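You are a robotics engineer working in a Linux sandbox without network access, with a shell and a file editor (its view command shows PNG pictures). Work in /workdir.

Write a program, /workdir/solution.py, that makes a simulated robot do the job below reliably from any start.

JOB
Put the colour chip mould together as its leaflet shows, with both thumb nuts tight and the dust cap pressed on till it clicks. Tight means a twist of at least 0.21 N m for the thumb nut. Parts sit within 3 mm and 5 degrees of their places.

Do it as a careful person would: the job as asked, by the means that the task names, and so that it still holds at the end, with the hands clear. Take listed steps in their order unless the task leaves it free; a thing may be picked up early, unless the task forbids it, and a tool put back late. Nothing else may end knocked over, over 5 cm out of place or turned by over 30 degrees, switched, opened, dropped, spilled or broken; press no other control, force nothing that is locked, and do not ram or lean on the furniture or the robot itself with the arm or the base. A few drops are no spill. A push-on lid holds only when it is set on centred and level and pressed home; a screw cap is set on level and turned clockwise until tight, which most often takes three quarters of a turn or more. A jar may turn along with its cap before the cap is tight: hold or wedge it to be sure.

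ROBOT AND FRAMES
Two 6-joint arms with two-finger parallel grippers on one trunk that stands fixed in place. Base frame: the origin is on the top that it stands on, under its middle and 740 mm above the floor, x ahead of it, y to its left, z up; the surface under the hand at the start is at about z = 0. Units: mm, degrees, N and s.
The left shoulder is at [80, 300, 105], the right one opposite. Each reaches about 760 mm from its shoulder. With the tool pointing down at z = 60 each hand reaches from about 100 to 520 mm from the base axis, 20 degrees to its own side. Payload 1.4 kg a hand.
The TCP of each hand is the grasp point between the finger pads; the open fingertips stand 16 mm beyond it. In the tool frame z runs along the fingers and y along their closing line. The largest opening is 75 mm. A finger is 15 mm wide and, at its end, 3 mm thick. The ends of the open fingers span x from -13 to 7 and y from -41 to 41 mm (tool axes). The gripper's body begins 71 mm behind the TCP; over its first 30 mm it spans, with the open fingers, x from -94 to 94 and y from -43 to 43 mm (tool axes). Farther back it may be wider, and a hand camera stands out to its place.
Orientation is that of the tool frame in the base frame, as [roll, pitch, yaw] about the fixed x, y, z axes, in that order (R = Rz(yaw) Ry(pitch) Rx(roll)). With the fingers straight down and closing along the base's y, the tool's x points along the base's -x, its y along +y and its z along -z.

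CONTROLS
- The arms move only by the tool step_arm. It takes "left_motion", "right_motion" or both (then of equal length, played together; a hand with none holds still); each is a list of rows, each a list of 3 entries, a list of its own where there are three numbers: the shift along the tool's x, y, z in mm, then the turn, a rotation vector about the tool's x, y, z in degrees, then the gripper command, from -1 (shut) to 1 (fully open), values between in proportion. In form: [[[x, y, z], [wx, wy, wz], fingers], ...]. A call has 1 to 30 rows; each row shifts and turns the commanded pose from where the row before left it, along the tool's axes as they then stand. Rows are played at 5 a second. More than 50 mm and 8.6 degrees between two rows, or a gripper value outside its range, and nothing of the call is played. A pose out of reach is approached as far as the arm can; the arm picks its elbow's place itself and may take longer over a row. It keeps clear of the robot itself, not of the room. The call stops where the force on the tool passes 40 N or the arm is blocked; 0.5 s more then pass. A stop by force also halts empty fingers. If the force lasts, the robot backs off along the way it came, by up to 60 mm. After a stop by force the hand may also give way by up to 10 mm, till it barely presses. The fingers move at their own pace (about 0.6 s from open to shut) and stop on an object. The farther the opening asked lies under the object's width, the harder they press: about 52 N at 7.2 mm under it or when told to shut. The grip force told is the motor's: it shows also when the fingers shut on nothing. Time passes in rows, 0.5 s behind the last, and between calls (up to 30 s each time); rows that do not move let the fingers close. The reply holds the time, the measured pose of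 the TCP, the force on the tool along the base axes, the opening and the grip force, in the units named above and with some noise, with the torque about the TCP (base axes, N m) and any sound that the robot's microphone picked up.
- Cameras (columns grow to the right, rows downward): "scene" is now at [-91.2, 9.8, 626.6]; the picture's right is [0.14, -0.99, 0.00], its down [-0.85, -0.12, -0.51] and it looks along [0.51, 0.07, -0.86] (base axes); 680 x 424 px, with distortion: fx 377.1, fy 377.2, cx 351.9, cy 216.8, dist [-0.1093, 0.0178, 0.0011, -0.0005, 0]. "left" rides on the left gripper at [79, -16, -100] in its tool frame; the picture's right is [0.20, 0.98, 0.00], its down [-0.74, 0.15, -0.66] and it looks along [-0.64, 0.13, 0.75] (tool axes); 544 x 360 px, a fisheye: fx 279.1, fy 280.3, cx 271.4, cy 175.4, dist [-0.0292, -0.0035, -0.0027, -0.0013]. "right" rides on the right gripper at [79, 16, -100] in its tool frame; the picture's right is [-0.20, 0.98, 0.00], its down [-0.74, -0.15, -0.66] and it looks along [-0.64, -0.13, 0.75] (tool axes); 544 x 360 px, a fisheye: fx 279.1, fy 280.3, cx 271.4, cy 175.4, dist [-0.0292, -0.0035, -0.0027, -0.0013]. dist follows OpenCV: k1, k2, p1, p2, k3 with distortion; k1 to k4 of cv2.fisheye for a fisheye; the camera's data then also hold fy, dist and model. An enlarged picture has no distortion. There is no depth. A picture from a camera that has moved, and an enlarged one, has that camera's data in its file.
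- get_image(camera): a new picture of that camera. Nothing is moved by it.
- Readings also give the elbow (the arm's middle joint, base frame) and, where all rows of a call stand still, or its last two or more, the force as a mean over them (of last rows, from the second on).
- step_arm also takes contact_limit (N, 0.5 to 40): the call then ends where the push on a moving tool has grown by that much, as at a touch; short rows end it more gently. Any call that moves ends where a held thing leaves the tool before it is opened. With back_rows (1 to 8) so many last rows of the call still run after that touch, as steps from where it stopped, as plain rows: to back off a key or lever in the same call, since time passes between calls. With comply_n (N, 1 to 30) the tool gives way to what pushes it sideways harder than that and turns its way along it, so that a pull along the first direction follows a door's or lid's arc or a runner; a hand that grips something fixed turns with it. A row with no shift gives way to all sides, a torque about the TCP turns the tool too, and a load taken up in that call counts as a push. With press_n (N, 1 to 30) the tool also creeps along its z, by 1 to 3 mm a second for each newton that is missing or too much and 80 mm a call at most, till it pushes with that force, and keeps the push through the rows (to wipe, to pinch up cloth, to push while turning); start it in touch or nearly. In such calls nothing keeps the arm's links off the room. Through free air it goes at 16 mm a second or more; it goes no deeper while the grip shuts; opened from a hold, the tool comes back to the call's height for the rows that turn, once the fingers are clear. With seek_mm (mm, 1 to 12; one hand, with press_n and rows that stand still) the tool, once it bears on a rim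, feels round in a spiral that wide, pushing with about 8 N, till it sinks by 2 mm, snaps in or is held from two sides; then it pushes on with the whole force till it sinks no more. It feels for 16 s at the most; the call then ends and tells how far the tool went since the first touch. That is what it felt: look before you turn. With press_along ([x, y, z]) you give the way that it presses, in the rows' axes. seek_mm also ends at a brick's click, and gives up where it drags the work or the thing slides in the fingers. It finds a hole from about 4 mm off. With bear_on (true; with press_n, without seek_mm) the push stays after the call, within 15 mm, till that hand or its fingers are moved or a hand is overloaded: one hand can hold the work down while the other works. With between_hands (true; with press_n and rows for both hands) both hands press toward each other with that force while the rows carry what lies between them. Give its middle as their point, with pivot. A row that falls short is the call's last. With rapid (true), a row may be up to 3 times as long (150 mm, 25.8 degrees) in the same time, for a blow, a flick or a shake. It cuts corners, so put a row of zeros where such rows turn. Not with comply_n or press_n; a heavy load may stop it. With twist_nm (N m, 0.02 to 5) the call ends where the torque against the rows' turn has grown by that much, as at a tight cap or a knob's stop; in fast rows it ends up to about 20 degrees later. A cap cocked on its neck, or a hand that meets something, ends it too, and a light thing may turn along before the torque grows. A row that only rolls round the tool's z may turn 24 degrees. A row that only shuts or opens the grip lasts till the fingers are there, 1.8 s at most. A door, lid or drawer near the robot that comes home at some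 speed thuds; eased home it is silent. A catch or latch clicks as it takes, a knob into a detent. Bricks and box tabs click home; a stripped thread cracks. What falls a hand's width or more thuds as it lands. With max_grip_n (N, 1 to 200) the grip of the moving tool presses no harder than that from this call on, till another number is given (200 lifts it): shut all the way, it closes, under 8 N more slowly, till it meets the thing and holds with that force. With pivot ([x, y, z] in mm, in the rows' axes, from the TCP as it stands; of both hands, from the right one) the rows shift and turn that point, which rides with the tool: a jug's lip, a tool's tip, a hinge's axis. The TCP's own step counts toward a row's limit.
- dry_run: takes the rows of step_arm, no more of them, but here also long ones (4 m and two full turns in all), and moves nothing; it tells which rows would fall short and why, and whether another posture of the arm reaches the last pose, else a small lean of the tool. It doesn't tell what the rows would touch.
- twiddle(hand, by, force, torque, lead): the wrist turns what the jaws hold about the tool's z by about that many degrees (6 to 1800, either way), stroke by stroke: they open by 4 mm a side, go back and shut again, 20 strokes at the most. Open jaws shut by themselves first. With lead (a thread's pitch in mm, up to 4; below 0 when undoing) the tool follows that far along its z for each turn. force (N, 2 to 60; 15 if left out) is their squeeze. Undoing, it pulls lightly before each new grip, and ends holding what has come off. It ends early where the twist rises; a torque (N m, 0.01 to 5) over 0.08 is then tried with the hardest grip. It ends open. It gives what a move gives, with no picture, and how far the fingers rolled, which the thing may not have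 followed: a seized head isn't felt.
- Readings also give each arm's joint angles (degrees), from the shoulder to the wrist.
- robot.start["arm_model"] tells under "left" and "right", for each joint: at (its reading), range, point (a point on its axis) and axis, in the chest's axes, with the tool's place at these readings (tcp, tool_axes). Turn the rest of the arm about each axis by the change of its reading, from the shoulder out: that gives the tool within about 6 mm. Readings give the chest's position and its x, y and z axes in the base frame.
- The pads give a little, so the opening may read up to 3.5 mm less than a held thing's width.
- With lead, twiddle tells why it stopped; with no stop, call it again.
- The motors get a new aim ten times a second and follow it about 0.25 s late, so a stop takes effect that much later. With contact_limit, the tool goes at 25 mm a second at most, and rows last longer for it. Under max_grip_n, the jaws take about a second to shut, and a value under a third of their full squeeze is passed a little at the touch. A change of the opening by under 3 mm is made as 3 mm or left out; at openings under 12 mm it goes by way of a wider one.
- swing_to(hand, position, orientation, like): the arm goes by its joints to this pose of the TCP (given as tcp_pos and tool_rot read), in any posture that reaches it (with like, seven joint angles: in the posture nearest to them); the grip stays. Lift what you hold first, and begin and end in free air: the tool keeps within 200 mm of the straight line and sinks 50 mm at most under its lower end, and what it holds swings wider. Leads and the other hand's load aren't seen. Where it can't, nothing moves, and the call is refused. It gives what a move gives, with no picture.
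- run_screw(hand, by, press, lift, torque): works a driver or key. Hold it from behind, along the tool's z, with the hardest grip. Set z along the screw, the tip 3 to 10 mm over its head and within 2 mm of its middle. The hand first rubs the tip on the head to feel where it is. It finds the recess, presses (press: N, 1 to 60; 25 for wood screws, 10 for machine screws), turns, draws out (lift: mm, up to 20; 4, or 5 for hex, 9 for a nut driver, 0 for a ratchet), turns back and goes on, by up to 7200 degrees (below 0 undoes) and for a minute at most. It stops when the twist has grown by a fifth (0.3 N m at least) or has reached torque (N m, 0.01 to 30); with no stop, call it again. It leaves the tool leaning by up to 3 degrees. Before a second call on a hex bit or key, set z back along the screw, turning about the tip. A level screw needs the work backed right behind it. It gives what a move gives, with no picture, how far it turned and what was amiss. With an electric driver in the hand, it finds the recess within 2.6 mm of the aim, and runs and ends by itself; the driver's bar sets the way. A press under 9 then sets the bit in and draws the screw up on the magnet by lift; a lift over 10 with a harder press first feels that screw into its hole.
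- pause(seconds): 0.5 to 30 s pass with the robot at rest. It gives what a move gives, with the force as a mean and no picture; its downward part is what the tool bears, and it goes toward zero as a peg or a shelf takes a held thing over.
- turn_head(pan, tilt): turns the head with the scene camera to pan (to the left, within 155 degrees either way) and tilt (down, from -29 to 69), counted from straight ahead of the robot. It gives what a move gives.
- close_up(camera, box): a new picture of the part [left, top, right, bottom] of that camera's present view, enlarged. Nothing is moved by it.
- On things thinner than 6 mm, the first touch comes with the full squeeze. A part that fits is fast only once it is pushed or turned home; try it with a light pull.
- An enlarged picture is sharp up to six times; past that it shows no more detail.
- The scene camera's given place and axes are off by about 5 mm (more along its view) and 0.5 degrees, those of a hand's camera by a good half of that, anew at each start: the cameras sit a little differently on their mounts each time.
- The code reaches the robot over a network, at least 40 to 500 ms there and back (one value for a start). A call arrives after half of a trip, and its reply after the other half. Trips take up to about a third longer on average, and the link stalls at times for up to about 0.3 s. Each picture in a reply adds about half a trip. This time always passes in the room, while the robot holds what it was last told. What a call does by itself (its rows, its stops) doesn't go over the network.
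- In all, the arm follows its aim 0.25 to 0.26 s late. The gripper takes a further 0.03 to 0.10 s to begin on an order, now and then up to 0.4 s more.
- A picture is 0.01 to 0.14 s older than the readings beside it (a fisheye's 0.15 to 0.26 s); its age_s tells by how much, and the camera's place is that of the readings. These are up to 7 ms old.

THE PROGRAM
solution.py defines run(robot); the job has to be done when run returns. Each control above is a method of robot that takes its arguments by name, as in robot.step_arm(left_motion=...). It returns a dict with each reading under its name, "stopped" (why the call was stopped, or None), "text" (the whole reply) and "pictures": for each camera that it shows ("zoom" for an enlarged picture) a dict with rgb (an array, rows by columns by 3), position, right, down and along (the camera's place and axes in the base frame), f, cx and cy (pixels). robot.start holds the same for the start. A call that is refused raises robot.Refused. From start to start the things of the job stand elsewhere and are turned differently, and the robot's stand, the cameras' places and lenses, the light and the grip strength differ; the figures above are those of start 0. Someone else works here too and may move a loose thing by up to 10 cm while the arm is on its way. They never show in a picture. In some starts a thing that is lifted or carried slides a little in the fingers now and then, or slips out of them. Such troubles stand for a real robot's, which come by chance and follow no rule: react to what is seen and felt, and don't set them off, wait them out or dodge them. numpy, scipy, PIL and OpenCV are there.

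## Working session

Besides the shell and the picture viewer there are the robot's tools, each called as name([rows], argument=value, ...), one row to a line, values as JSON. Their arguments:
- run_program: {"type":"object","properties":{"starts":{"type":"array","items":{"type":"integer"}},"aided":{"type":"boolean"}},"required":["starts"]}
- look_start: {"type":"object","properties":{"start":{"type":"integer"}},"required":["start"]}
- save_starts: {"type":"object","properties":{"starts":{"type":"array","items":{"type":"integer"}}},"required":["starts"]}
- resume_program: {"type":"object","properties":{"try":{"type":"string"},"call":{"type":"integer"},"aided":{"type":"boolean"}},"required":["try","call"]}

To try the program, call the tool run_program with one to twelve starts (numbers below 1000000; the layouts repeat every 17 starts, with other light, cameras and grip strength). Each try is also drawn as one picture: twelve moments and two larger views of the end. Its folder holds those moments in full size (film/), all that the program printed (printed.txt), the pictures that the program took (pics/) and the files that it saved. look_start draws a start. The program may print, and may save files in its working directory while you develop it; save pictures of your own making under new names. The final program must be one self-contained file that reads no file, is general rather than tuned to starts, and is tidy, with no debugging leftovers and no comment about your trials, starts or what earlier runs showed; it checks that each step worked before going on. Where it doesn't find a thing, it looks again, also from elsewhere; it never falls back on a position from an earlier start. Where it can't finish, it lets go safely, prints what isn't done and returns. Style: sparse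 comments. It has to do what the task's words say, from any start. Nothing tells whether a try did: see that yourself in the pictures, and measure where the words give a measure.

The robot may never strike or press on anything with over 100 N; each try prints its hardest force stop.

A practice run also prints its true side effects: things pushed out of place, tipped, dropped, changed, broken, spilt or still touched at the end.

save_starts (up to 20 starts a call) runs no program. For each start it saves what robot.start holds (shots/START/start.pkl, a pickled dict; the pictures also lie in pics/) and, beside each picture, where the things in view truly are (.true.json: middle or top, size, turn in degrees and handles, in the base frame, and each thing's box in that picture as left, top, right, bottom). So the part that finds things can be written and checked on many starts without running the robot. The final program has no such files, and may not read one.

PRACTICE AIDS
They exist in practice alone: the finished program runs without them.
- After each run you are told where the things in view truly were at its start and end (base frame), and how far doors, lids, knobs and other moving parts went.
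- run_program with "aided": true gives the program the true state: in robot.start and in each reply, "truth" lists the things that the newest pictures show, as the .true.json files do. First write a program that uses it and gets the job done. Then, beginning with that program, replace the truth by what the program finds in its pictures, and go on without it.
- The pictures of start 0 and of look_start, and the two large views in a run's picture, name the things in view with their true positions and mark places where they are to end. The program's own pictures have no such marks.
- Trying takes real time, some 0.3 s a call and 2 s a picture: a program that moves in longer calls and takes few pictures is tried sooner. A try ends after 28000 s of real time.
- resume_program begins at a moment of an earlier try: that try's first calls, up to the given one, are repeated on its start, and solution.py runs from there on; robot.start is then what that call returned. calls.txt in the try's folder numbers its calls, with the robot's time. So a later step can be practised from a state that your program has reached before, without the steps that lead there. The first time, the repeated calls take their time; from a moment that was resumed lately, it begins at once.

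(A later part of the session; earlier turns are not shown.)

```bash
cd /workdir; awk '/TIGHT right 100 turned 2286/,/INSTALLED sprue/' runs/028_start59/log.txt | cut -c1-190 | head -150
```

```text
 2646 TIGHT right 100 turned 2286 [0.01, -0.01, 0.0, -0.03, 0.11, 0.41, 0.34, 0.3, 0.09, 0.37, 0.36, 0.39, 0.02, 0.31]
 2647   grip right 39 -> 38.6 0.1
 2649   o273 top plate score 0.87 seen 401 sur 6 d [ 2.1 -0.1  0.3] [ 0.3 -0.1 -0.2] at [242.5  13.4  50.7] TRUE [244  16  51] t0 y-90.0
 2650   o274 bolster score 0.91 seen 301 sur 8 d [-0.4 -0.1 -0. ] [0.  0.3 0. ] at [241.4  12.6  29.5] TRUE [245  16  42] t0 y-90.0
 2650   o275 thumb nut score 0.82 seen 156 sur 1 d [-0.  -0.7  1.1] [-0. -0. -0.] at [241.4 -67.9  67.3] TRUE [244 -64  67] t0 y20.0
 2650   nut turned 2286 z 36.81
 2650 STATE setting in the sprue bush 864
 2650 plan sprue bush right cost 18.6 from [ 442.2 -259.6   40.3] z [ 1.3  0.  -9.9] to [240.4  11.4  75.9] z [ 0.6  1.1 -9.9] seat 0 [36, 36]
 2655   grip right 49.0 -> 48.7 0.0
 2656   o276 sprue bush score 0.83 seen 194 sur 1 d [ 3.1  3.4 -2.1] [-0.  -0.2  0.1] at [ 447.5 -256.1   22.8] TRUE [ 448 -255   25] t0 y-75.0
 2656   o277 polish sprue bush 0.83 [ 447.5 -256.1   22.8] axis [-0. -0. 10.] TRUE [ 448 -255   25] t0 y-75.0
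 2657   o278 sprue bush score 0.83 seen 193 sur 1 d [ 1.4 -0.1 -2.2] [ 0.1 -0.2  0. ] at [ 447.4 -256.1   22.8] TRUE [ 448 -255   25] t0 y-75.0
 2657 plan sprue bush right cost 17.8 from [ 444.4 -256.2   40.2] z [ 1.3  0.1 -9.9] to [240.3  11.4  76. ] z [ 0.6  1.1 -9.9] seat 0 [36, 36]
 2658   grip right 36 -> 35.6 0.1
 2659   go [ 444.4 -256.2   75.2] miss [ 2.2  1.3 -1.2] [0.  0.1 0.1] lag [-1.9 -1.   1.3]
 2661   go [ 444.4 -256.2   64.6] miss [ 0.6  0.5 -2.3] [-0.   0.3  0.2] lag [-4.  -2.6  4.1]
 2662   o279 sprue bush score 0.91 seen 200 sur 0 d [ 0.7  0.7 -0.6] [-0. -0.  0.] at [ 447.2 -255.3   24.2] TRUE [ 448 -255   25] t0 y-75.0
 2663   go [ 444.3 -255.5   44.2] miss [-0.4  0.   1.3] [ 0.  -0.   0.3] lag [-4.  -2.6  4.1]
 2663   go [ 444.3 -255.5   40.2] miss [0.  0.4 1.6] [ 0.  -0.   0.3] lag [-4.  -2.6  4.1]
 2665   grip right 0 -> 22.7 52.0
 2667   go [ 444.4 -255.3   86.8] miss [-0.7 -0.2 -5.3] [-0.2  1.2  0.2] lag [-4.  -2.6  4.1]
 2668   o280 sprue bush score 0.91 seen 147 sur 0 d [ 0.3 -0.1 -0.9] [ 0.2  0.1 -0. ] at [ 445.7 -255.6   63.2] TRUE [ 446 -255   64] t1 y-75.0
 2668   held [ 0.6 -0.1 17.1] axis [ -7.5  -0.2 -56.8]
 2675   o281 sprue bush score 0.86 seen 146 sur 0 d [ 0.6  0.7 -1.2] [ 0.  0. -0.] at [240.   12.   96.9] TRUE [242  14  97] t1 y-20.0
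 2675   held [ 0.4 -0.1 17.4] axis [ -7.4  -0.2 -56.8]
 2675   o282 top plate score 0.93 seen 498 sur 6 d [0.6 0.8 0.2] [0.3 0.2 0.1] at [241.9  14.   50.7] TRUE [244  16  51] t0 y-90.0
 2676   o283 bolster score 0.98 seen 209 sur 2 d [-0.1  0.1  0.1] [ 0.1 -0.  -0.1] at [242.3  12.8  29.8] TRUE [245  16  42] t0 y-90.0
 2681   go [240.8  11.7  98.8] miss [-0.1 -0.2  0.9] [-0.1  0.4  0.2] lag [-1.4  0.3  4.8]
 2682   o284 sprue bush score 0.89 seen 147 sur 0 d [ 0.3  0.4 -0.5] [-0.1  0.1  0. ] at [242.2  14.8  82. ] TRUE [244  17  83] t1 y-20.0
 2682   held [ 0.5 -0.1 17.2] axis [ -7.5  -0.2 -56.8]
 2682   o285 top plate score 0.84 seen 363 sur 1 d [0.4 0.  0.1] [ 0.1  0.  -0.1] at [242.1  13.2  50.6] TRUE [244  16  51] t0 y-90.0
 2683   o286 bolster score 1.00 seen 118 sur 1 d [ 0.1  0.1 -0. ] [0. 0. 0.] at [242.7  12.6  29.6] TRUE [245  16  42] t0 y-90.0
 2686   go [241.1  11.5  95.5] miss [0.7 1.  0.5] [-0.2  0.5  0.3] lag [-2.1 -0.8  2.4]
 2688   go [241.1  11.5  94. ] miss [-0.1 -0.2 -1.7] [-0.5  0.6  0.3] lag [-1.9 -0.5  4.7]
 2688   height 14.6 off [-0.4  0.3] F [-0.2, -0.2, -1.0]
 2692   height 9.9 off [-1.1  0.3] F [0.1, 1.5, 2.0]
 2696   height 7.3 off [-0.6  0.6] F [-0.2, 0.8, 4.5]
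 2699   height 6.7 off [-0.8  0.5] F [-0.9, 1.7, 7.7]
 2699   stir 2
 2710   height 6.9 off [-0.7  0.9] F [0.4, -0.1, 2.1]
 2710   stir 2
 2722   height 6.4 off [-1.1  0.5] F [-0.7, -2.3, 5.3]
 2722   stir 2
 2735   height 4.6 off [-0.8  0.5] F [0.2, -0.8, 7.3]
 2739   height 4.8 off [-0.8  0.7] F [0.0, -1.7, 2.5]
 2739   stir 2
 2751   height 4.9 off [-0.7  0.4] F [0.3, -0.7, 2.3]
 2751   stir 2
 2764   height 4.5 off [-0.7  0.6] F [-0.4, -0.3, 5.3]
 2764   stir 2
 2776   height 4.2 off [-0.1  1.4] F [-0.9, -1.7, 6.6]
 2796   go [240.3  10.2  98.3] miss [-0.6 -0.1  1.5] [ 0.4 -0.2  0.1] lag [0. 0. 0.]
 2797   o287 sprue bush score 0.88 seen 147 sur 0 d [ 0.4  0.5 -0.7] [0.1 0.  0. ] at [241.4  13.4  82.2] TRUE [243  16  83] t0 y-20.0
 2797   held [ 0.6 -0.1 17.1] axis [ -7.5  -0.3 -56.8]
 2797   o288 top plate score 0.84 seen 360 sur 0 d [0.1 0.7 0.2] [ 0.1 -0.  -0. ] at [242.1  13.7  50.7] TRUE [244  16  51] t0 y-90.0
 2798   o289 bolster score 1.00 seen 114 sur 1 d [ 0.1  0.1 -0.1] [ 0.  -0.   0.1] at [242.7  12.8  29.6] TRUE [245  16  42] t0 y-90.0
 2801   go [240.3  10.4  95.3] miss [ 0.4  0.5 -1.9] [ 0.3 -0.   0. ] lag [ 0.1 -0.2 -0.8]
 2804   go [240.3  10.4  93.8] miss [ 0.1  0.6 -0.5] [ 0.3 -0.   0. ] lag [-0.2 -1.2 -0.1]
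 2804   height 15.6 off [-0.7  0.7] F [0.7, 0.4, -1.7]
 2807   height 10.1 off [-1.6  1.4] F [0.7, 1.3, 1.2]
 2812   height 7.4 off [-1.3  1.3] F [1.1, 0.7, 5.4]
 2815   height 6.3 off [-1.1  0.9] F [0.8, 1.0, 5.8]
 2815   stir 2
 2828   height 6.4 off [-1.4  0.5] F [0.2, 0.5, 3.4]
 2828   stir 2
 2840   height 5.8 off [-1.5  0.6] F [0.3, -1.2, 4.7]
 2840   stir 2
 2853   height 4.4 off [-1.   0.9] F [-0.3, -1.4, 7.4]
 2868   go [242.   13.1  98.7] miss [-0.7 -0.7  3.9] [-0.1  0.   0.1] lag [ 1.1 -0.8  3.3]
 2869   o290 sprue bush score 0.89 seen 147 sur 0 d [ 0.4  0.5 -0.7] [ 0. -0. -0.] at [242.8  15.9  84.9] TRUE [245  18  85] t0 y-20.0
 2869   held [ 0.6 -0.1 17.1] axis [ -7.4  -0.3 -56.8]
 2869   o291 top plate score 0.84 seen 361 sur 1 d [0.1 0.6 0.4] [ 0.1 -0.  -0. ] at [242.   13.8  50.8] TRUE [244  16  51] t0 y-90.0
 2869   o292 bolster score 1.00 seen 113 sur 1 d [ 0.1  0.1 -0. ] [ 0. -0.  0.] at [242.6  12.9  29.6] TRUE [245  16  42] t0 y-90.0
 2873   go [241.9  13.2  95.7] miss [0.3 0.2 0.5] [ 0.1 -0.1  0.1] lag [ 1.1 -1.   0.5]
 2876   go [241.9  13.2  94.2] miss [0.2 0.1 0.5] [ 0.1 -0.1  0.1] lag [ 0.9 -1.2 -0.3]
 2876   height 17.0 off [ 1.5 -1. ] F [1.2, -0.4, -1.3]
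 2879   height 13.8 off [ 0.6 -0.7] F [-0.1, 0.5, 2.0]
 2882   height 13.6 off [ 0.4 -0.8] F [1.1, -0.3, 2.7]
 2882   stir 3.5
 2894   height 13.7 off [ 2.7 -1.4] F [-0.2, -1.0, 0.4]
 2897   go [241.1  11.9  98.5] miss [ 0.3  0.2 -0.1] [ 0.2 -0.1 -0. ] lag [ 0.9 -1.2 -0.3]
 2898   o293 sprue bush score 0.88 seen 147 sur 0 d [ 0.4  0.6 -0.8] [ 0.1 -0.   0. ] at [242.9  15.4  80.6] TRUE [244  18  81] t0 y-20.0
 2898   held [ 0.6 -0.1 17.1] axis [ -7.4  -0.3 -56.8]
 2898   o294 top plate score 0.84 seen 361 sur 0 d [0.5 0.2 0.1] [ 0.1 -0.  -0.1] at [242.3  13.5  50.6] TRUE [244  16  51] t0 y-90.0
 2899   o295 bolster score 1.00 seen 118 sur 1 d [ 0.1  0.1 -0.1] [ 0. -0.  0.] at [242.9  12.8  29.6] TRUE [245  16  42] t0 y-90.0
 2901   go [241.3  11.8  95.5] miss [-0.  -0.3  1. ] [ 0.2 -0.1  0. ] lag [ 0.9 -1.2 -0.3]
 2902   go [241.3  11.8  94. ] miss [ 0.  -0.3  0.7] [ 0.1 -0.   0. ] lag [ 0.9 -1.2 -0.3]
 2902   height 17.0 off [-0.3 -0. ] F [0.6, 0.0, -0.3]
 2904   height 10.7 off [-0.9  0.5] F [-0.8, 0.1, -0.9]
 2909   height 7.4 off [-1.   0.5] F [-0.4, 1.1, 4.6]
 2913   height 7.3 off [-1.2  0.5] F [-0.3, -0.2, 5.5]
 2913   stir 2
 2926   height 7.4 off [-1.4  0.2] F [-0.1, 0.3, 1.7]
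 2926   stir 2
 2938   height 7.0 off [-1.4  0.4] F [-0.7, -0.6, 5.8]
 2938   stir 2
 2950   height 4.4 off [-1.   0.5] F [-0.1, -2.1, 6.6]
 2954   height 4.6 off [-1.   0.5] F [-1.0, -1.5, 3.8]
 2954   stir 2
 2967   height 4.7 off [-0.6  0.9] F [0.0, -1.5, 3.2]
 2967   stir 2
 2980   height 4.3 off [-0.8  0.7] F [-0.1, -2.2, 4.7]
 2980   stir 2
 2993   height 4.0 off [-1.  1.] F [0.1, -0.6, 9.2]
 3009 TROUBLE the right arm does not get to its goal call 949 in ['install', 'insert', 'go', 'reach']
 3010   grip right 0 -> 22.7 52.0
 3023   go [ 444.4 -255.3   61.8] miss [-1.   0.1  1.3] [-0.2  0.3  0.2] lag [ 1.   0.3 -2.5]
 3031   grip right 32.7 -> 32.5 0.1
 3033 plan sprue bush right cost 18.0 from [ 443.3 -255.8   39.8] z [ 1.3  0.1 -9.9] to [240.4  12.1  76. ] z [ 1.1  0.7 -9.9] seat 0 [36, 36]
 3034   grip right 49.0 -> 48.7 0.0
 3035   o296 sprue bush score 0.84 seen 194 sur 0 d [ 0.7 -0.1 -1. ] [-0.1 -0.1 -0. ] at [ 446.1 -255.7   23.5] TRUE [ 447 -255   25] t0 y-74.0
 3036   o297 polish sprue bush 0.84 [ 446.1 -255.7   23.4] axis [-0. -0. 10.] TRUE [ 447 -255   25] t0 y-74.0
 3036   o298 sprue bush score 0.84 seen 194 sur 0 d [ 1.  -0.  -1.5] [ 0.1 -0.2  0. ] at [ 446.1 -255.7   23.5] TRUE [ 447 -255   25] t0 y-74.0
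 3036 plan sprue bush right cost 18.0 from [ 443.  -255.6   40.2] z [ 1.3 -0.  -9.9] to [240.4  12.1  76. ] z [ 1.1  0.6 -9.9] seat 0 [36, 36]
 3037   grip right 36 -> 35.6 0.0
 3038   go [ 443.  -255.7   75.2] miss [-1.1  0.4  3.8] [0.  0.3 0.5] lag [0. 0. 0.]
 3040   go [ 443.  -255.6   64.7] miss [0. 0. 1.] [0.  0.3 0.4] lag [ 2.8  0.1 -3.6]
 3041   o299 sprue bush score 0.93 seen 192 sur 1 d [ 1.  -0.2 -1.1] [-0.2 -0.  -0. ] at [ 446.1 -255.9   23.8] TRUE [ 447 -255   25] t0 y-74.0
 3044   go [ 443.2 -255.6   44.2] miss [ 0.5  0.2 -0.6] [0.2 0.1 0.3] lag [ 1.2 -0.1 -5.8]
 3045   go [ 443.2 -255.6   40.2] miss [ 0.3 -0.  -0.1] [0.1 0.  0.3] lag [ 1.2 -0.1 -5.8]
 3048   grip right 0 -> 22.7 52.2
 3052   go [ 443.8 -255.9   84.6] miss [-0.2  0.6 -3.2] [-0.   0.8  0.1] lag [ 0.9 -0.3  0.7]
 3053   o300 sprue bush score 0.90 seen 138 sur 0 d [ 0.9 -0.1 -1. ] [ 0.4  0.1 -0. ] at [ 446.1 -255.7   65.6] TRUE [ 447 -255   66] t1 y-74.0
 3053   held [ 0.3 -0.  14.9] axis [ -7.6  -0.4 -56.8]
 3061   o301 sprue bush score 0.93 seen 139 sur 0 d [ 0.5  0.1 -0.4] [ 0.1 -0.3  0. ] at [241.9  12.4  98.9] TRUE [244  16  99] t1 y-45.0
 3061   held [ 0.5 -0.  14.5] axis [ -7.3  -0.4 -56.8]
 3062   o302 top plate score 0.96 seen 567 sur 1 d [ 0.7  0.  -0.1] [ 0.1 -0.1  0.1] at [242.7  13.2  50.4] TRUE [244  16  51] t0 y-90.0
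 3062   o303 bolster score 0.84 seen 300 sur 1 d [ 0.1  0.1 -0.2] [ 0.  0. -0.] at [243.   12.6  29.5] TRUE [245  16  42] t0 y-90.0
 3068   go [241.2  12.3  96. ] miss [ 0.2 -0.5  1.3] [-0.2  0.2  0.2] lag [ 1.4  1.6 -0.2]
 3069   o304 sprue bush score 0.90 seen 139 sur 0 d [ 0.7  0.3 -0.9] [-0.1  0.2 -0. ] at [243.3  13.5  82. ] TRUE [245  17  82] t1 y-44.0
 3069   held [ 0.5 -0.  14.6] axis [ -7.5  -0.4 -56.8]
 3069   o305 top plate score 0.91 seen 355 sur 3 d [ 0.7 -0.1  0.2] [0.1 0.1 0. ] at [242.9  12.9  50.7] TRUE [244  16  51] t0 y-90.0
 3069   o306 bolster score 0.93 seen 197 sur 3 d [-0.   0.   0.3] [ 0.  -0.1 -0.1] at [243.3  12.1  30. ] TRUE [245  16  42] t0 y-90.0
 3073   go [241.4  11.8  93.1] miss [-0.4 -0.  -0.1] [-0.4  0.5  0.2] lag [ 0.7  1.6 -2. ]
 3074   go [241.4  11.9  91.6] miss [-0.4 -0.1  0.5] [-0.4  0.5  0.2] lag [ 0.7  1.6 -2. ]
 3074   height 16.7 off [-0.2  0.5] F [0.9, 0.6, -0.6]
 3076   height 9.0 off [-0.3  0.8] F [0.6, -0.1, -1.0]
 3080   height 0.9 off [-0.2  0.7] F [0.9, 0.8, 1.5]
 3084   grip right 36 -> 35.8 0.0
 3086   o307 top plate score 0.95 seen 502 sur 1 d [ 0.4  0.3 -0.2] [0.1 0.  0. ] at [242.9  12.8  50.3] TRUE [244  16  51] t0 y-90.0
 3087   o308 bolster score 0.99 seen 218 sur 1 d [ 0.1  0.1 -0.2] [ 0.  -0.  -0.1] at [243.5  12.1  29.5] TRUE [245  16  42] t0 y-90.0
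 3087   o309 sprue bush score 0.87 seen 157 sur 1 d [ 0.2 -0.3 -0.3] [-0.  -0.4  0. ] at [242.8  12.2  60.4] TRUE [244  16  61] t0 y-44.0
 3087 INSTALLED sprue bush [ -0.3   0.1  -0.    0.   -0.  135. ] clock 1574.2 call 996
```

```bash
cd /workdir; awk '/TIGHT right 100 turned 2289/,/INSTALLED sprue/' runs/028_start66/log.txt | cut -c1-190 | head -120
```

```text
 2824 TIGHT right 100 turned 2289 [0.0, 0.03, 0.0, 0.02, 0.0, 0.03, -0.02, 0.06, -0.03, 0.01, 0.08, 0.2, 0.14, 0.44]
 2826   grip right 39 -> 39.2 0.0
 2829   o268 top plate score 0.78 seen 379 sur 6 d [ 0.1  1.3 -1.7] [ 0.   0.1 -0.2] at [257.3 -81.3  49.8] TRUE [245 -85  51] t0 y-90.0
 2829   o269 bolster score 0.92 seen 382 sur 16 d [-0.  -1.2  1. ] [ 0.   0.1 -0.1] at [256.6 -83.9  31.5] TRUE [245 -85  42] t0 y-90.0
 2829   o270 thumb nut score 0.83 seen 156 sur 7 d [ 0.1 -1.9  2.2] [ 0.  -0.1 -0. ] at [ 257.1 -164.3   69.6] TRUE [ 245 -165   67] t0 y73.0
 2829   nut turned 2289 z 36.70
 2829 STATE setting in the sprue bush 881
 2830 plan sprue bush right cost 18.6 from [ 468.8 -349.1   32.7] z [ 1.2  0.5 -9.9] to [256.2 -84.3  77. ] z [ 0.9  0.9 -9.9] seat 0 [36, 36]
 2836   grip right 49.0 -> 49.2 0.2
 2837   o271 sprue bush score 0.82 seen 196 sur 5 d [-7.9  6.1  6. ] [-0.2 -0.5  0. ] at [ 462.9 -342.3   23.3] TRUE [ 453 -344   25] t0 y-29.0
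 2838   o272 polish sprue bush 0.82 [ 462.9 -342.3   23.3] axis [-0.1 -0.  10. ] TRUE [ 453 -344   25] t0 y-29.0
 2838   o273 sprue bush score 0.82 seen 196 sur 3 d [ 0.9  0.3 -1.6] [ 0.1 -0.4  0. ] at [ 462.9 -342.3   23.4] TRUE [ 453 -344   25] t0 y-29.0
 2838 plan sprue bush right cost 17.7 from [ 460.3 -342.7   40. ] z [ 1.4  0.2 -9.9] to [256.1 -84.3  77. ] z [ 0.9  0.9 -9.9] seat 0 [36, 36]
 2840   grip right 36 -> 36.2 0.1
 2841   go [ 460.3 -342.7   75. ] miss [ 1.4  1.1 -1.7] [0.3 0.4 0.4] lag [ 5.8 -0.6 -1.7]
 2842   go [ 460.3 -342.7   64.5] miss [ 0.8  0.9 -1.3] [0.3 0.3 0.3] lag [ 5.8 -0.6 -1.7]
 2843   o274 sprue bush score 0.93 seen 200 sur 3 d [ 0.2  1.8 -0.2] [-0.1 -0.  -0. ] at [ 462.7 -340.6   24.5] TRUE [ 453 -344   25] t0 y-29.0
 2846   go [ 460.5 -341.    44. ] miss [0.6 0.  0.3] [ 0.2 -0.3  0.3] lag [ 4.2 -0.7 -4.3]
 2850   go [ 460.5 -341.1   40. ] miss [1.3 0.2 1.1] [ 0.3 -0.5  0.3] lag [ 3.4 -1.9 -3.3]
 2853   grip right 0 -> 23.0 49.8
 2857   go [ 462.  -341.3   86. ] miss [-0.7  0.3 -1.3] [-0.1  0.3 -0. ] lag [ 3.8 -1.9  2.1]
 2858   o275 sprue bush score 0.92 seen 158 sur 17 d [-0.4  1.1 -0.1] [-1.6 -0.4 -0. ] at [ 461.9 -339.8   68.2] TRUE [ 452 -343   69] t1 y-28.0
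 2858   held [ 1.5  0.9 16.9] axis [ -8.    1.6 -56.7]
 2868   o276 sprue bush score 0.88 seen 159 sur 0 d [-0.2 -0.  -0.1] [-0.   0.1  0. ] at [259.4 -83.7 102.8] TRUE [250 -86 103] t1 y6.0
 2868   held [ 1.5  0.9 17.3] axis [ -8.    1.6 -56.7]
 2869   o277 top plate score 0.94 seen 551 sur 5 d [-2.6  0.2 -0.3] [-0.   0.2  0.2] at [254.8 -82.7  51.2] TRUE [245 -85  51] t0 y-90.0
 2869   o278 bolster score 0.96 seen 251 sur 6 d [-0.1 -0.1  0.1] [ 0.1 -0.2 -0.2] at [255.8 -83.   30.7] TRUE [245 -85  42] t0 y-90.0
 2874   go [256.8 -84.6  99.8] miss [-0.2 -0.7  1.1] [-0.3 -0.1 -0.1] lag [ 4.  -0.9  1.4]
 2875   o279 sprue bush score 0.84 seen 157 sur 1 d [-0.5 -0.2  0.7] [-0.  0.  0.] at [256.7 -83.6  84.3] TRUE [247 -86  84] t1 y6.0
 2875   held [ 1.5  1.  17. ] axis [ -8.1   1.5 -56.7]
 2875   o280 top plate score 0.86 seen 378 sur 1 d [-0.4 -0.3 -0.1] [0.  0.  0.1] at [255.9 -83.2  51.4] TRUE [245 -85  51] t0 y-90.0
 2875   o281 bolster score 0.82 seen 164 sur 19 d [ 0.2  0.3 -0.9] [-0.   0.1 -0.3] at [255.6 -83.   29.6] TRUE [245 -85  42] t0 y-90.0
 2879   go [256.8 -84.6  96.6] miss [ 0.  -0.1  1.6] [-0.2 -0.1 -0.1] lag [ 4.3 -0.2 -1. ]
 2881   go [256.8 -84.6  95.1] miss [0.  0.2 0.5] [-0.1 -0.2 -0.1] lag [ 4.3 -0.2 -1. ]
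 2881   height 16.8 off [ 0.1 -0.1] F [-0.9, 1.2, -0.2]
 2885   height 11.7 off [0.6 0.3] F [-0.1, -0.2, 1.0]
 2890   height 11.5 off [0.4 0.1] F [0.2, 0.1, 5.9]
 2890   stir 3.5
 2905   height 11.5 off [0.1 0.1] F [-0.5, -0.2, 3.1]
 2912   go [255.7 -85.7  99.4] miss [ 0.3 -0.6 -1.2] [-0.2 -0.4 -0.3] lag [ 3.1 -1.1 -1.6]
 2913   o282 sprue bush score 0.84 seen 158 sur 1 d [-0.4 -0.2  0.5] [ 0.2  0.1 -0. ] at [256.3 -84.1  81.6] TRUE [245 -85  81] t1 y7.0
 2913   held [ 1.6  1.  16.9] axis [ -8.1   1.4 -56.7]
 2913   o283 top plate score 0.88 seen 350 sur 4 d [ 0.5 -0.9  0.1] [ 0.1 -0.  -0. ] at [256.7 -83.9  51.7] TRUE [246 -85  51] t0 y-90.0
 2913   o284 bolster score 0.88 seen 154 sur 17 d [ 0.3  0.4 -0.9] [ 0.   0.1 -0.3] at [256.1 -83.5  29.6] TRUE [245 -85  42] t0 y-90.0
 2918   go [256.2 -86.3  96.3] miss [-1.1 -0.4 -1. ] [-0.3 -0.1 -0.2] lag [ 4.7 -0.6 -0.2]
 2921   go [256.2 -86.3  94.8] miss [-0.7 -0.4  0.2] [-0.3 -0.1 -0.2] lag [ 5.8  0.  -0.5]
 2921   height 16.3 off [-1.6  1.8] F [0.0, 0.4, -1.0]
 2924   height 11.5 off [-0.4  0.3] F [-1.4, 0.4, 1.5]
 2928   height 9.9 off [-0.3  0.5] F [0.1, 0.2, 4.1]
 2932   height 8.8 off [-0.2  0.7] F [0.5, 0.7, 7.1]
 2932   stir 2
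 2947   height 8.8 off [0.  0.8] F [-0.4, -1.0, 4.8]
 2947   stir 2
 2962   height 8.1 off [0.2 1.1] F [-0.5, -1.0, 7.4]
 2962   stir 2
 2978   height 6.2 off [0.5 0.9] F [-0.7, -1.4, 12.0]
 2982   height 6.3 off [0.2 0.8] F [-1.1, -0.7, 4.9]
 2982   stir 2
 2996   height 6.5 off [0.6 1. ] F [-0.3, 0.2, 4.4]
 2996   stir 2
 3011   height 6.2 off [0.7 1.1] F [0.9, -1.9, 8.9]
 3011   stir 2
 3025   height 4.7 off [0.7 1.1] F [-0.5, -1.2, 10.4]
 3042 TROUBLE the right arm does not get to its goal call 933 in ['install', 'insert', 'go', 'reach']
 3043   grip right 0 -> 22.8 49.6
 3054   go [ 462.  -341.2   61. ] miss [-1.2 -0.5  0. ] [-0.3  0.1  0.2] lag [ 2.5  2.3 -5.8]
 3067   grip right 32.8 -> 32.8 0.2
 3069 plan sprue bush right cost 17.9 from [ 461.3 -340.3   40.4] z [ 1.5 -0.4 -9.9] to [256.2 -85.6  77.1] z [ 0.3  1.2 -9.9] seat 0 [36, 36]
 3072   grip right 49.0 -> 48.8 0.0
 3073   o285 sprue bush score 0.86 seen 197 sur 1 d [-1.7  0.1 -1.2] [ 1.   0.6 -0. ] at [ 461.9 -340.8   24. ] TRUE [ 452 -345   25] t0 y-25.0
 3073   o286 polish sprue bush 0.86 [ 461.9 -340.8   23.9] axis [-0.1  0.1 10. ] TRUE [ 452 -345   25] t0 y-25.0
 3074   o287 sprue bush score 0.85 seen 199 sur 2 d [ 0.6 -0.1 -1. ] [-0.4 -0.2  0. ] at [ 461.9 -340.8   24. ] TRUE [ 452 -345   25] t0 y-25.0
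 3074 plan sprue bush right cost 17.7 from [ 459.6 -340.2   40. ] z [ 1.3 -0.3 -9.9] to [256.2 -85.6  77.2] z [ 0.3  1.2 -9.9] seat 0 [36, 36]
 3075   grip right 36 -> 35.8 0.0
 3077   go [ 459.6 -340.    75. ] miss [ 0.1 -1.7  3. ] [-0.6 -0.4  0.3] lag [ 1.3  1.2 -5. ]
 3079   go [ 459.6 -340.    64.5] miss [-0.2 -0.9  1. ] [-0.5 -0.4  0.2] lag [ 1.4  2.3 -7.2]
 3080   o288 sprue bush score 0.92 seen 200 sur 0 d [-0.  -0.3  0. ] [-0.  -0.1  0. ] at [ 461.7 -340.9   24.7] TRUE [ 452 -345   25] t0 y-25.0
 3083   go [ 459.5 -340.4   44. ] miss [ 0.4 -0.2  0.2] [-0.5 -0.4  0.3] lag [ 1.3  3.  -7.9]
 3084   go [ 459.5 -340.4   40. ] miss [ 0.2 -0.4  0.1] [-0.5 -0.2  0.1] lag [ 1.3  3.  -7.9]
 3086   grip right 0 -> 22.8 49.9
 3091   go [ 459.8 -340.8   84.6] miss [ 0.4  0.4 -1.6] [-0.   0.4  0.1] lag [ 2.3  3.1 -0.9]
 3092   o289 sprue bush score 0.87 seen 152 sur 17 d [0.6 1.3 0.3] [-0.3 -0.1 -0. ] at [ 462.  -341.3   68.3] TRUE [ 452 -344   68] t1 y-25.0
 3092   held [-0.6  1.1 15.3] axis [ -7.8   0.2 -56.8]
 3101   o290 sprue bush score 0.90 seen 153 sur 1 d [-0.3 -0.3  0.4] [ 0.  -0.1  0. ] at [259.6 -83.7 102.3] TRUE [250 -86 102] t1 y58.0
 3101   held [-0.6  1.1 15.4] axis [ -7.7   0.3 -56.8]
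 3101   o291 top plate score 0.88 seen 448 sur 7 d [-1.   0.9 -0.6] [0.3 0.2 0.4] at [255.5 -82.7  51.1] TRUE [246 -85  51] t0 y-90.0
 3101   o292 bolster score 0.99 seen 165 sur 5 d [0.  0.1 0.1] [ 0.1 -0.  -0.2] at [255.5 -83.8  30.6] TRUE [245 -85  42] t0 y-90.0
 3106   go [256.9 -86.7  97.8] miss [ 0.6 -0.6  0.5] [-0.8  0.1 -0.3] lag [ 1.7  4.  -2.2]
 3107   o293 sprue bush score 0.85 seen 152 sur 0 d [-0.3 -0.4  0.6] [-0.1  0.   0. ] at [258.2 -84.3  83.9] TRUE [248 -86  83] t1 y58.0
 3107   held [-0.5  1.2 15.2] axis [ -7.8   0.3 -56.8]
 3107   o294 top plate score 0.82 seen 357 sur 6 d [ 0.   0.3 -0.5] [0.1 0.2 0.2] at [256.2 -83.6  51.1] TRUE [246 -85  51] t0 y-90.0
 3107   o295 bolster score 1.00 seen 111 sur 6 d [ 0.2  0.3 -0.1] [ 0.1  0.  -0.3] at [255.8 -83.8  30.5] TRUE [245 -85  42] t0 y-90.0
 3111   go [257.2 -86.6  94.6] miss [ 1.1 -0.   1. ] [-0.7 -0.2 -0.2] lag [ 0.3  4.3 -3.9]
 3115   go [257.2 -86.6  93.1] miss [-1.2 -0.4 -1.7] [-0.8 -0.1 -0.1] lag [ 1.1  5.3 -1.8]
 3115   height 14.6 off [-0.6  1.2] F [-0.1, 0.2, 0.2]
 3117   height 10.4 off [-0.  1.] F [-0.6, -0.3, 0.0]
 3120   height 1.0 off [0.3 0.9] F [0.7, -0.1, -0.7]
 3124   height 0.0 off [0.1 0.8] F [0.0, -0.7, 2.2]
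 3129   grip right 36 -> 35.8 0.0
 3132   o296 top plate score 0.86 seen 442 sur 8 d [ 1.5 -0.8 -0.4] [ 0.1 -0.  -0. ] at [257.9 -84.7  51.3] TRUE [246 -85  51] t0 y-90.0
 3133   o297 bolster score 0.99 seen 187 sur 6 d [ 0.  -0.1 -0. ] [ 0.  -0.  -0.3] at [256.6 -84.9  30.5] TRUE [245 -85  42] t0 y-90.0
 3133   o298 sprue bush score 0.83 seen 158 sur 1 d [-0.4 -0.1 -0.2] [ 0.3 -1.1 -0. ] at [257.  -84.8  61.7] TRUE [245 -85  61] t0 y58.0
 3133 INSTALLED sprue bush [  0.1   0.2   0.    0.    0.  120. ] clock 1615.4 call 981
```

```bash
cd /workdir; for r in 025_start34 025_start38 028_start56 028_start62 028_start64 028_start65 020_start22; do echo == $r; awk '/STATE setting in the sprue/,/INSTALLED sprue/' runs/$r/log.txt | grep -E "height|stir|held|plan|sprue bush score" | cut -c1-170 | tail -9; done
```

```text
== 025_start34
 2312   held [ 0.7 -0.2 14.6] axis [ -7.6   0.7 -56.8]
 2319   o268 sprue bush score 0.84 seen 140 sur 1 d [ 0.7  0.9 -1.4] [ 0.1  0.1 -0. ] at [246.  -34.8 100.4] TRUE [241 -36 101] t1 y-66.0
 2319   held [ 0.5 -0.2 15.2] axis [ -7.6   0.5 -56.8]
 2327   o271 sprue bush score 0.84 seen 138 sur 0 d [ 0.3  0.4 -0.5] [-0.1  0.2  0. ] at [247.9 -32.7  82. ] TRUE [243 -33  82] t1 y-66.0
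 2327   held [ 0.6 -0.2 14.9] axis [ -7.8   0.4 -56.8]
 2332   height 15.5 off [-0.2  0.4] F [0.6, 0.1, -0.8]
 2335   height 9.7 off [-0.4  0.2] F [0.1, 0.2, -0.2]
 2339   height 0.0 off [-0.3  0.5] F [0.2, 0.0, -1.2]
 2350   o276 sprue bush score 0.80 seen 157 sur 0 d [ 0.2  0.3 -1.1] [ 0.1 -0.4 -0. ] at [249.1 -34.   60. ] TRUE [243 -35  61] t0 y-65.0
== 025_start38
 2292   o264 sprue bush score 0.81 seen 133 sur 0 d [ 0.6  0.7 -0.8] [-0.3  0.3  0. ] at [251.3  15.5  81.2] TRUE [245  14  83] t0 y68.0
 2292   held [-0.5 -0.4 15.8] axis [ -8.1   0.2 -56.7]
 2298   height 17.3 off [0.9 0.3] F [1.0, -0.3, -0.7]
 2300   height 12.9 off [ 0.9 -0.6] F [1.5, 0.2, 1.1]
 2303   height 12.4 off [ 0.6 -0.9] F [0.8, -0.2, 2.1]
 2303   stir 3.5
 2312   height 6.0 off [-0.2 -1.8] F [-0.8, 1.2, -1.0]
 2315   height 0.4 off [ 0.4 -1.5] F [0.7, 1.4, 2.7]
 2322   o269 sprue bush score 0.77 seen 155 sur 1 d [ 0.4  1.3 -2.1] [ 0.1 -0.3 -0. ] at [252.   17.5  59. ] TRUE [245  16  61] t0 y68.0
== 028_start56
 2866   o283 sprue bush score 0.84 seen 136 sur 1 d [ 0.5  0.6 -0.9] [ 0.1 -0.1 -0. ] at [251.6  19.  104.9] TRUE [246  16 105] t1 y-117.0
 2866   held [-1.7 -0.2 15. ] axis [ -7.5  -0.4 -56.8]
 2873   o286 sprue bush score 0.84 seen 137 sur 0 d [0.  0.1 0. ] [-0.1  0.1  0. ] at [251.3  18.8  82.6] TRUE [246  16  83] t1 y-117.0
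 2873   held [-1.6 -0.2 14.7] axis [ -7.6  -0.4 -56.8]
 2881   height 15.2 off [-0.7 -0.1] F [-0.5, -0.9, -2.1]
 2884   height 11.9 off [ 1.5 -0.6] F [-0.5, -0.2, 1.2]
 2887   height 8.0 off [ 0.4 -0.2] F [-0.3, -0.1, -0.5]
 2891   height 0.6 off [ 1.3 -0.5] F [0.2, 0.7, 2.4]
 2906   o291 sprue bush score 0.82 seen 156 sur 1 d [ 0.6  0.8 -1. ] [-0.1 -0.2  0. ] at [251.5  19.9  60.3] TRUE [246  17  61] t0 y-117.0
== 028_start62
 2446   held [-0.6 -0.  14.3] axis [ -7.2  -0.2 -56.8]
 2453   o261 sprue bush score 0.87 seen 140 sur 1 d [ 0.7  0.8 -1.4] [0. 0. 0.] at [246.4  11.  100.2] TRUE [243  11 100] t1 y64.0
 2453   held [-0.7 -0.1 14.7] axis [ -7.2  -0.2 -56.8]
 2463   o264 sprue bush score 0.87 seen 139 sur 0 d [ 0.5  0.6 -0.7] [-0.   0.1 -0. ] at [245.9  12.7  81. ] TRUE [244  13  81] t1 y64.0
 2463   held [-0.7 -0.1 14.4] axis [ -7.2  -0.2 -56.8]
 2470   height 15.9 off [-0.1  0.1] F [0.8, 0.4, -0.7]
 2473   height 7.4 off [ 0.3 -0.3] F [0.4, 0.3, -0.4]
 2477   height 0.2 off [0.6 0.2] F [0.5, -0.8, 2.5]
 2486   o269 sprue bush score 0.79 seen 158 sur 1 d [-0.1  0.7 -0.6] [ 0.2 -0.3 -0. ] at [246.4  15.   60.5] TRUE [244  15  61] t0 y64.0
== 028_start64
 2644   held [ 0.5 -0.  16.5] axis [ -7.6  -1.  -56.8]
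 2652   o276 sprue bush score 0.85 seen 148 sur 1 d [ 0.6  0.6 -1.1] [ 0.1 -0.2  0. ] at [247.7  27.1 100.9] TRUE [245  25 102] t0 y-145.0
 2652   held [ 0.3 -0.1 16.9] axis [ -7.5  -0.9 -56.8]
 2656   o279 sprue bush score 0.81 seen 144 sur 0 d [ 0.2  0.2 -0.2] [-0.1  0.2 -0. ] at [247.5  27.2  80.6] TRUE [245  26  81] t0 y-145.0
 2656   held [ 0.4 -0.1 16.6] axis [ -7.6  -0.9 -56.8]
 2661   height 15.9 off [-0.2  0.4] F [0.8, -0.5, -1.0]
 2663   height 9.8 off [0.2 0.8] F [-0.3, 0.0, -0.1]
 2665   height -0.1 off [0.5 0.5] F [0.8, -0.9, 0.2]
 2672   o284 sprue bush score 0.80 seen 157 sur 0 d [ 0.7  0.4 -1.2] [ 0.  -0.4 -0. ] at [246.7  27.2  59.7] TRUE [243  26  61] t0 y-145.0
== 028_start65
 3619   o320 sprue bush score 0.86 seen 153 sur 4 d [ 0.6  0.6 -2.9] [ 1.5 -1.   0. ] at [244.8   9.5  97.8] TRUE [241  10  98] t1 y115.0
 3619   held [ 0.7 -0.  17. ] axis [ -5.6  -0.2 -57. ]
 3627   o323 sprue bush score 0.86 seen 153 sur 0 d [ 0.7  0.9 -1.2] [ 0. -0.  0.] at [247.4  13.8  80.1] TRUE [244  16  81] t0 y115.0
 3627   held [ 0.7 -0.  17. ] axis [ -5.5  -0.2 -57. ]
 3634   height 17.3 off [ 0.3 -0.3] F [0.8, -0.4, -0.4]
 3637   height 12.9 off [ 0.1 -0.8] F [-0.6, -0.2, 0.7]
 3640   height 6.5 off [-0.3 -1.3] F [0.9, 0.9, -0.2]
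 3643   height 0.9 off [-0.2 -1.8] F [-2.1, -2.1, 1.6]
 3652   o328 sprue bush score 0.83 seen 157 sur 0 d [ 0.6  0.6 -0.7] [ 0.  -0.2 -0. ] at [249.4  11.8  60.6] TRUE [245  15  61] t0 y116.0
== 020_start22
```

```bash
cd /workdir; sed -n '895,950p' runs/028_start59/calls.txt | cut -c1-260; ls runs/028_start59 | grep -v '^o' | head -40
```

```text
895 1412.5 s step_arm
896 1416.7 s step_arm
897 1418.1 s step_arm
898 1422.3 s step_arm
899 1426.4 s step_arm
900 1430.6 s step_arm
901 1433.0 s step_arm
902 1433.9 s step_arm
903 1435.1 s step_arm
904 1436.2 s step_arm
905 1437.4 s step_arm
906 1438.3 s step_arm
907 1438.4 s close_up
908 1440.0 s step_arm
909 1441.0 s step_arm
910 1442.0 s step_arm
911 1442.9 s step_arm
912 1444.3 s step_arm
913 1445.8 s step_arm
914 1446.8 s step_arm
915 1451.0 s step_arm
916 1455.1 s step_arm
917 1459.3 s step_arm
918 1461.5 s step_arm
919 1462.4 s step_arm
920 1463.6 s step_arm
921 1464.6 s step_arm
922 1465.5 s step_arm
923 1465.6 s close_up
924 1467.2 s step_arm
925 1468.2 s step_arm
926 1469.1 s step_arm
927 1470.1 s step_arm
928 1471.4 s step_arm
929 1472.6 s step_arm
930 1476.8 s step_arm
931 1478.2 s step_arm
932 1479.1 s step_arm
933 1479.2 s close_up
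934 1480.7 s step_arm
935 1481.7 s step_arm
936 1483.0 s step_arm
937 1484.6 s step_arm
938 1485.8 s step_arm
939 1489.9 s step_arm
940 1494.1 s step_arm
941 1498.3 s step_arm
942 1499.6 s step_arm
943 1503.8 s step_arm
944 1508.0 s step_arm
945 1512.1 s step_arm
946 1514.5 s step_arm
947 1515.4 s step_arm
948 1516.6 s step_arm
949 1517.8 s step_arm
950 1518.7 s step_arm
calls.txt
film
film.png
log.txt
pics
printed.txt
solution.py
state_1024.pkl
state_1052.pkl
state_1071.pkl
state_123.pkl
state_168.pkl
state_295.pkl
state_338.pkl
state_371.pkl
state_404.pkl
state_437.pkl
state_440.pkl
state_46.pkl
state_475.pkl
state_517.pkl
state_586.pkl
state_63.pkl
state_674.pkl
state_782.pkl
state_838.pkl
state_85.pkl
state_864.pkl
state_996.pkl
```

```bash
cd /workdir; awk '/TIGHT right 100 turned 2236/,/TIGHT right 100 turned 2286/' runs/028_start59/log.txt | cut -c1-170 | grep -v -E "bolster score|top plate score"; grep -h TIGHT runs/02[58]*/log.txt | cut -c1-170
```

```text
 2447 TIGHT right 100 turned 2236 [-0.01, -0.01, 0.0, 0.02, 0.04, 0.09, 0.11, 0.17, 0.21, 0.24, 0.35, 0.29, 0.4, 0.44]
 2449   grip right 39 -> 39.2 0.0
 2452   o257 thumb nut score 0.73 seen 157 sur 1 d [-0.5 -0.4  1.1] [ 0.1 -0.1  0. ] at [240.8 -67.1  67.3] TRUE [244 -64  67] t0 y21.0
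 2452   nut turned 2236 z 36.81
 2452 STATE turning the thumb nuts, round 3 782
 2462   grip left 39 -> 38.9 0.2
 2469   o260 thumb nut score 0.78 seen 155 sur 3 d [-0.8 -0.9  1.7] [-0.  -0.1  0.1] at [242.   92.2  68.6] TRUE [245  96  67] t0 y86.0
 2469   nut turned 2119 z 37.37
 2471   go [242.4  92.9  93. ] miss [ 0.8 -0.2  0.6] [-0.3 -0.1 -0.1] lag [ 1.6  2.6 -0.8]
 2474   go [242.3  93.   79. ] miss [-0.9 -0.6 -1. ] [-0.   0.3  0. ] lag [ 0.5  3.3 -1.2]
 2478   grip left 0 -> 26.9 52.4
 2511   grip left 39 -> 39.2 0.0
 2515   o263 thumb nut score 0.81 seen 152 sur 1 d [-0.5 -0.5  1.1] [ 0.  -0.1  0. ] at [242.5  92.7  68. ] TRUE [245  96  67] t0 y66.0
 2515   nut turned 2155 z 37.32
 2518   go [242.8  93.2  78.9] miss [ 0.6 -0.3 -0.6] [-0.1  0.  -0.1] lag [1.8 2.7 1. ]
 2522   grip left 0 -> 26.3 52.1
 2530   go [242.8  93.2  78.9] miss [-0.6 -1.   0.2] [ 0.   0.2 -0.3] lag [0.7 0.9 0.9]
 2534   grip left 0 -> 26.3 51.5
 2541   go [242.8  93.2  78.9] miss [-0.7 -1.1  0.2] [ 0.   0.2 -0.4] lag [0.7 0.9 0.7]
 2545   grip left 0 -> 26.3 51.9
 2552   go [242.8  93.2  78.9] miss [-0.7 -1.1  0.2] [ 0.   0.2 -0.4] lag [0.6 0.9 0.6]
 2555   grip left 0 -> 26.3 52.1
 2561   go [242.8  93.2  78.9] miss [-0.7 -1.1  0.2] [ 0.   0.2 -0.4] lag [0.7 1.  0.4]
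 2564   grip left 0 -> 26.3 51.9
 2564 TROUBLE a thumb nut does not get tight call 822 in ['screw_down', 'work', 'tighten']
 2566   grip left 36.3 -> 36.4 0.0
 2569   grip left 39 -> 39.2 0.0
 2572   o266 thumb nut score 0.76 seen 155 sur 1 d [-0.5 -0.7  1.2] [-0. -0.  0.] at [242.3  92.8  68.2] TRUE [245  96  67] t0 y66.0
 2572   nut turned 2155 z 37.29
 2574   go [242.6  93.3  92.9] miss [-0.8 -0.6 -0.2] [-0.   0.1  0.2] lag [ 0.6  2.7 -0.5]
 2576   go [242.6  93.4  78.9] miss [-0.3 -1.4 -0.2] [-0.2 -0.   0.2] lag [ 0.5  1.5 -1. ]
 2579   grip left 0 -> 26.3 52.0
 2589 TIGHT left 100 turned 2167 [-0.08, -0.05, -0.04, 0.0, -0.01, -0.01, -0.01, 0.0, 0.0, 0.02, 0.01, -0.03, 0.39, 0.43]
 2591   grip left 39 -> 39.2 0.1
 2594   o269 thumb nut score 0.68 seen 156 sur 1 d [-0.4 -0.9  1.7] [-0. -0. -0.] at [242.3  92.3  68.5] TRUE [245  96  67] t0 y63.0
 2594   nut turned 2167 z 37.38
 2594 STATE turning the thumb nuts, round 4 838
 2604   grip right 39 -> 39.2 0.2
 2612   o272 thumb nut score 0.76 seen 155 sur 1 d [ 0.1 -0.1  0.8] [-0.  0. -0.] at [240.7 -67.1  67. ] TRUE [244 -64  67] t0 y21.0
 2612   nut turned 2236 z 36.90
 2614   go [240.4 -67.   92.4] miss [ 0.7 -0.   0.7] [0.2 0.3 0.4] lag [-2.7 -0.3  1.9]
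 2615   go [240.4 -66.9  78.4] miss [ 1.1 -0.3 -1.7] [0.  0.4 0.4] lag [-1.9 -1.   1.3]
 2617   grip right 0 -> 26.6 51.9
 2646 TIGHT right 100 turned 2286 [0.01, -0.01, 0.0, -0.03, 0.11, 0.41, 0.34, 0.3, 0.09, 0.37, 0.36, 0.39, 0.02, 0.31]
 2189 TIGHT right 100 turned 2222 [0.07, 0.09, 0.04, 0.07, 0.15, 0.22, 0.3, 0.34, 0.28, 0.23, 0.28, 0.38, 0.4, 0.47]
 2247 TIGHT left 100 turned 2185 [0.01, 0.02, -0.06, 0.07, 0.15, 0.18, 0.2, 0.21, 0.26, 0.33, 0.3, 0.37, 0.37, 0.43]
 2283 TIGHT right 100 turned 2237 [0.01, -0.01, 0.06, -0.01, -0.06, -0.04, 0.0, -0.02, -0.01, 0.04, 0.04, -0.04, 0.2, 0.54]
 2167 TIGHT right 100 turned 2235 [0.02, 0.03, 0.07, 0.03, 0.07, 0.06, 0.07, 0.06, 0.16, 0.17, 0.18, 0.3, 0.34, 0.43]
 2216 TIGHT left 100 turned 2156 [-0.01, -0.05, -0.02, -0.01, -0.01, 0.03, -0.05, 0.14, 0.23, 0.27, 0.34, 0.39, 0.36, 0.46]
 2257 TIGHT right 100 turned 2258 [0.02, -0.01, 0.0, 0.0, -0.02, 0.03, 0.0, -0.01, -0.01, 0.03, 0.15, 0.31, 0.41, 0.5]
 2717 TIGHT right 100 turned 2266 [0.04, 0.04, 0.06, 0.08, 0.1, 0.12, 0.09, 0.17, 0.21, 0.2, 0.24, 0.35, 0.35, 0.44]
 2774 TIGHT left 100 turned 2144 [-0.03, 0.01, -0.03, -0.03, 0.0, 0.0, -0.01, 0.04, -0.03, -0.05, 0.23, 0.24, 0.38, 0.45]
 2821 TIGHT right 100 turned 2274 [0.01, 0.0, 0.02, -0.01, -0.01, 0.02, -0.02, 0.01, 0.01, 0.0, 0.01, 0.0, -0.02, 0.67]
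 2447 TIGHT right 100 turned 2236 [-0.01, -0.01, 0.0, 0.02, 0.04, 0.09, 0.11, 0.17, 0.21, 0.24, 0.35, 0.29, 0.4, 0.44]
 2589 TIGHT left 100 turned 2167 [-0.08, -0.05, -0.04, 0.0, -0.01, -0.01, -0.01, 0.0, 0.0, 0.02, 0.01, -0.03, 0.39, 0.43]
 2646 TIGHT right 100 turned 2286 [0.01, -0.01, 0.0, -0.03, 0.11, 0.41, 0.34, 0.3, 0.09, 0.37, 0.36, 0.39, 0.02, 0.31]
 2296 TIGHT right 100 turned 2236 [0.01, 0.01, 0.06, 0.03, 0.04, 0.06, 0.11, 0.11, 0.15, 0.27, 0.36, 0.36, 0.41, 0.43]
 2358 TIGHT left 100 turned 2158 [0.02, 0.03, 0.01, 0.0, -0.02, 0.06, 0.25, 0.34, 0.28, 0.26, 0.19, 0.34, 0.36, 0.49]
 2413 TIGHT right 100 turned 2266 [0.0, 0.0, -0.01, 0.0, 0.04, -0.03, 0.1, 0.4, 0.29, 0.22, 0.34, 0.34, 0.41, 0.44]
 2537 TIGHT right 100 turned 2271 [0.04, 0.08, 0.09, 0.12, 0.11, 0.13, 0.17, 0.15, 0.24, 0.26, 0.26, 0.32, 0.37, 0.44]
 2585 TIGHT left 100 turned 2140 [-0.02, 0.0, 0.0, -0.09, -0.04, -0.01, 0.0, -0.02, 0.01, -0.05, 0.24, 0.34, 0.41, 0.43]
 2620 TIGHT right 100 turned 2280 [0.43, 0.03, -0.01, -0.02, -0.01, 0.02, 0.0, -0.02, -0.04, -0.02, 0.01, 0.02, 0.02, 0.51]
 3468 TIGHT right 100 turned 2292 [0.18, 0.17, 0.3, 0.34, 0.29, 0.32, 0.38, 0.41, 0.36, 0.36, 0.24, 0.19, 0.27, 0.32]
 3523 TIGHT left 100 turned 2148 [-0.01, 0.0, 0.0, 0.07, -0.02, -0.04, 0.02, -0.1, 0.25, 0.36, 0.24, 0.41, 0.41, 0.48]
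 3573 TIGHT right 100 turned 2318 [0.02, 0.03, 0.01, 0.01, -0.02, -0.04, -0.02, -0.01, -0.03, 0.02, 0.28, 0.24, 0.18, 0.43]
 2722 TIGHT right 100 turned 2265 [0.1, 0.03, 0.04, 0.12, 0.09, 0.13, 0.16, 0.27, 0.27, 0.38, 0.32, 0.36, 0.39, 0.45]
 2772 TIGHT left 100 turned 2140 [0.0, -0.03, -0.01, 0.01, -0.04, -0.03, 0.0, 0.0, 0.01, -0.04, 0.26, 0.29, 0.39, 0.45]
 2824 TIGHT right 100 turned 2289 [0.0, 0.03, 0.0, 0.02, 0.0, 0.03, -0.02, 0.06, -0.03, 0.01, 0.08, 0.2, 0.14, 0.44]
```

```bash
cd /workdir; awk '/INSTALLED cavity insert/,/call 253/' runs/028_start63/log.txt | cut -c1-190 | head -120
```

```text
  672 INSTALLED cavity insert [-0.1 -0.   0.   0.   0.   0.1] clock 263.9 call 166
  672 STATE setting in the cavity insert 166
  693 scan cavity insert 1 []
  708 scan cavity insert 3 []
  750   o54 polish cavity insert 0.64 [144.6 325.1  14.9] axis [-9.9  0.5 -0.9] TRUE [158 318  19] t22 y171.0
  751   o55 cavity insert score 0.65 seen 243 sur 4 d [ 2.1 15.2 -8.4] [ 0.4 -0.   0.1] at [144.9 327.3  13.8] TRUE [158 318  19] t22 y171.0
  761 plan cavity insert left cost 110.9 from [155.6 327.   32.9] z [-6.5 -0.7 -7.6] to [330.3 185.2  39.8] z [-0.  -7.1 -7.1] seat None [54, 54]
  782 plan cavity insert left cost 110.9 from [155.6 327.   32.9] z [-6.5 -0.7 -7.6] to [330.3 185.2  39.8] z [-0.  -7.1 -7.1] seat None [54, 54]
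  824   grip left 67.0 -> 66.8 0.0
  826   o56 cavity insert score 0.58 seen 155 sur 12 d [ 8.  -4.2  2.7] [ 3.1  2.4 -3.9] at [152.3 321.3  20.9] TRUE [158 318  19] t22 y171.0
  827   o57 polish cavity insert 0.79 [149.9 327.1  20.2] axis [ 9.9 -1.2 -1.1] TRUE [158 318  19] t22 y171.0
  827   o58 cavity insert score 0.78 seen 206 sur 0 d [-0.3 -0.3 -0.3] [ 0.   0.7 -0.7] at [150.2 326.9  22.9] TRUE [158 318  19] t22 y171.0
  841 plan cavity insert left cost 93.1 from [152.8 332.2  36.4] z [-1.7 -4.4 -8.8] to [330.2 166.7  41.6] z [-0.   5.  -8.7] seat None [38, 38]
  911   grip left 51.0 -> 50.7 0.0
  913   o59 cavity insert score 0.76 seen 173 sur 1 d [-2.4 -1.4 -1.1] [-0.7  0.8  1.2] at [148.1 325.5  22.5] TRUE [158 318  19] t22 y171.0
  914   o60 polish cavity insert 0.76 [148.1 325.5  22.5] axis [ 9.8 -1.1 -1.3] TRUE [158 318  19] t22 y171.0
  914   o61 cavity insert score 0.79 seen 208 sur 4 d [0.8 0.9 5.8] [ 4.5 -0.6 -0.5] at [149.  326.4  28.9] TRUE [158 318  19] t22 y171.0
  926 plan cavity insert left cost 87.3 from [150.5 331.4  37.1] z [-1.7 -6.1 -7.7] to [ 277.  -151.    32.4] z [-3.5 -6.1 -7.1] seat None [38, 38]
  928   grip left 38 -> 37.7 0.0
  930   go [156.6 352.7  64.2] miss [-1.3 -0.7  0.6] [ 0.3  0.2 -0.2] lag [ 2.4  0.9 -0.5]
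  931   go [156.8 353.3  65. ] miss [-0.3  0.2  0. ] [ 0.5  0.1 -0.3] lag [ 2.4  0.9 -0.5]
  934   o62 cavity insert score 0.60 seen 228 sur 11 d [-0.5 -0.5 -3.1] [-0.1  0.3 -0.3] at [148.3 325.6  25.6] TRUE [158 318  19] t22 y171.0
  940   go [151.3 331.5  39.3] miss [ 0.5 -0.6  1.3] [-0.3 -0.2  0.1] lag [ 1.9  0.4 -2.1]
  950   go [150.6 329.   36.2] miss [-0.9 -1.9  2.2] [-2.1  0.6  0.6] lag [ 4.1  6.4 -9.1]
  952   grip left 0 -> 0.0 37.0
  954   grip left 38 -> 38.2 0.1
  954 TROUBLE the cavity insert is not where it was call 253 in ['install', 'take']
```

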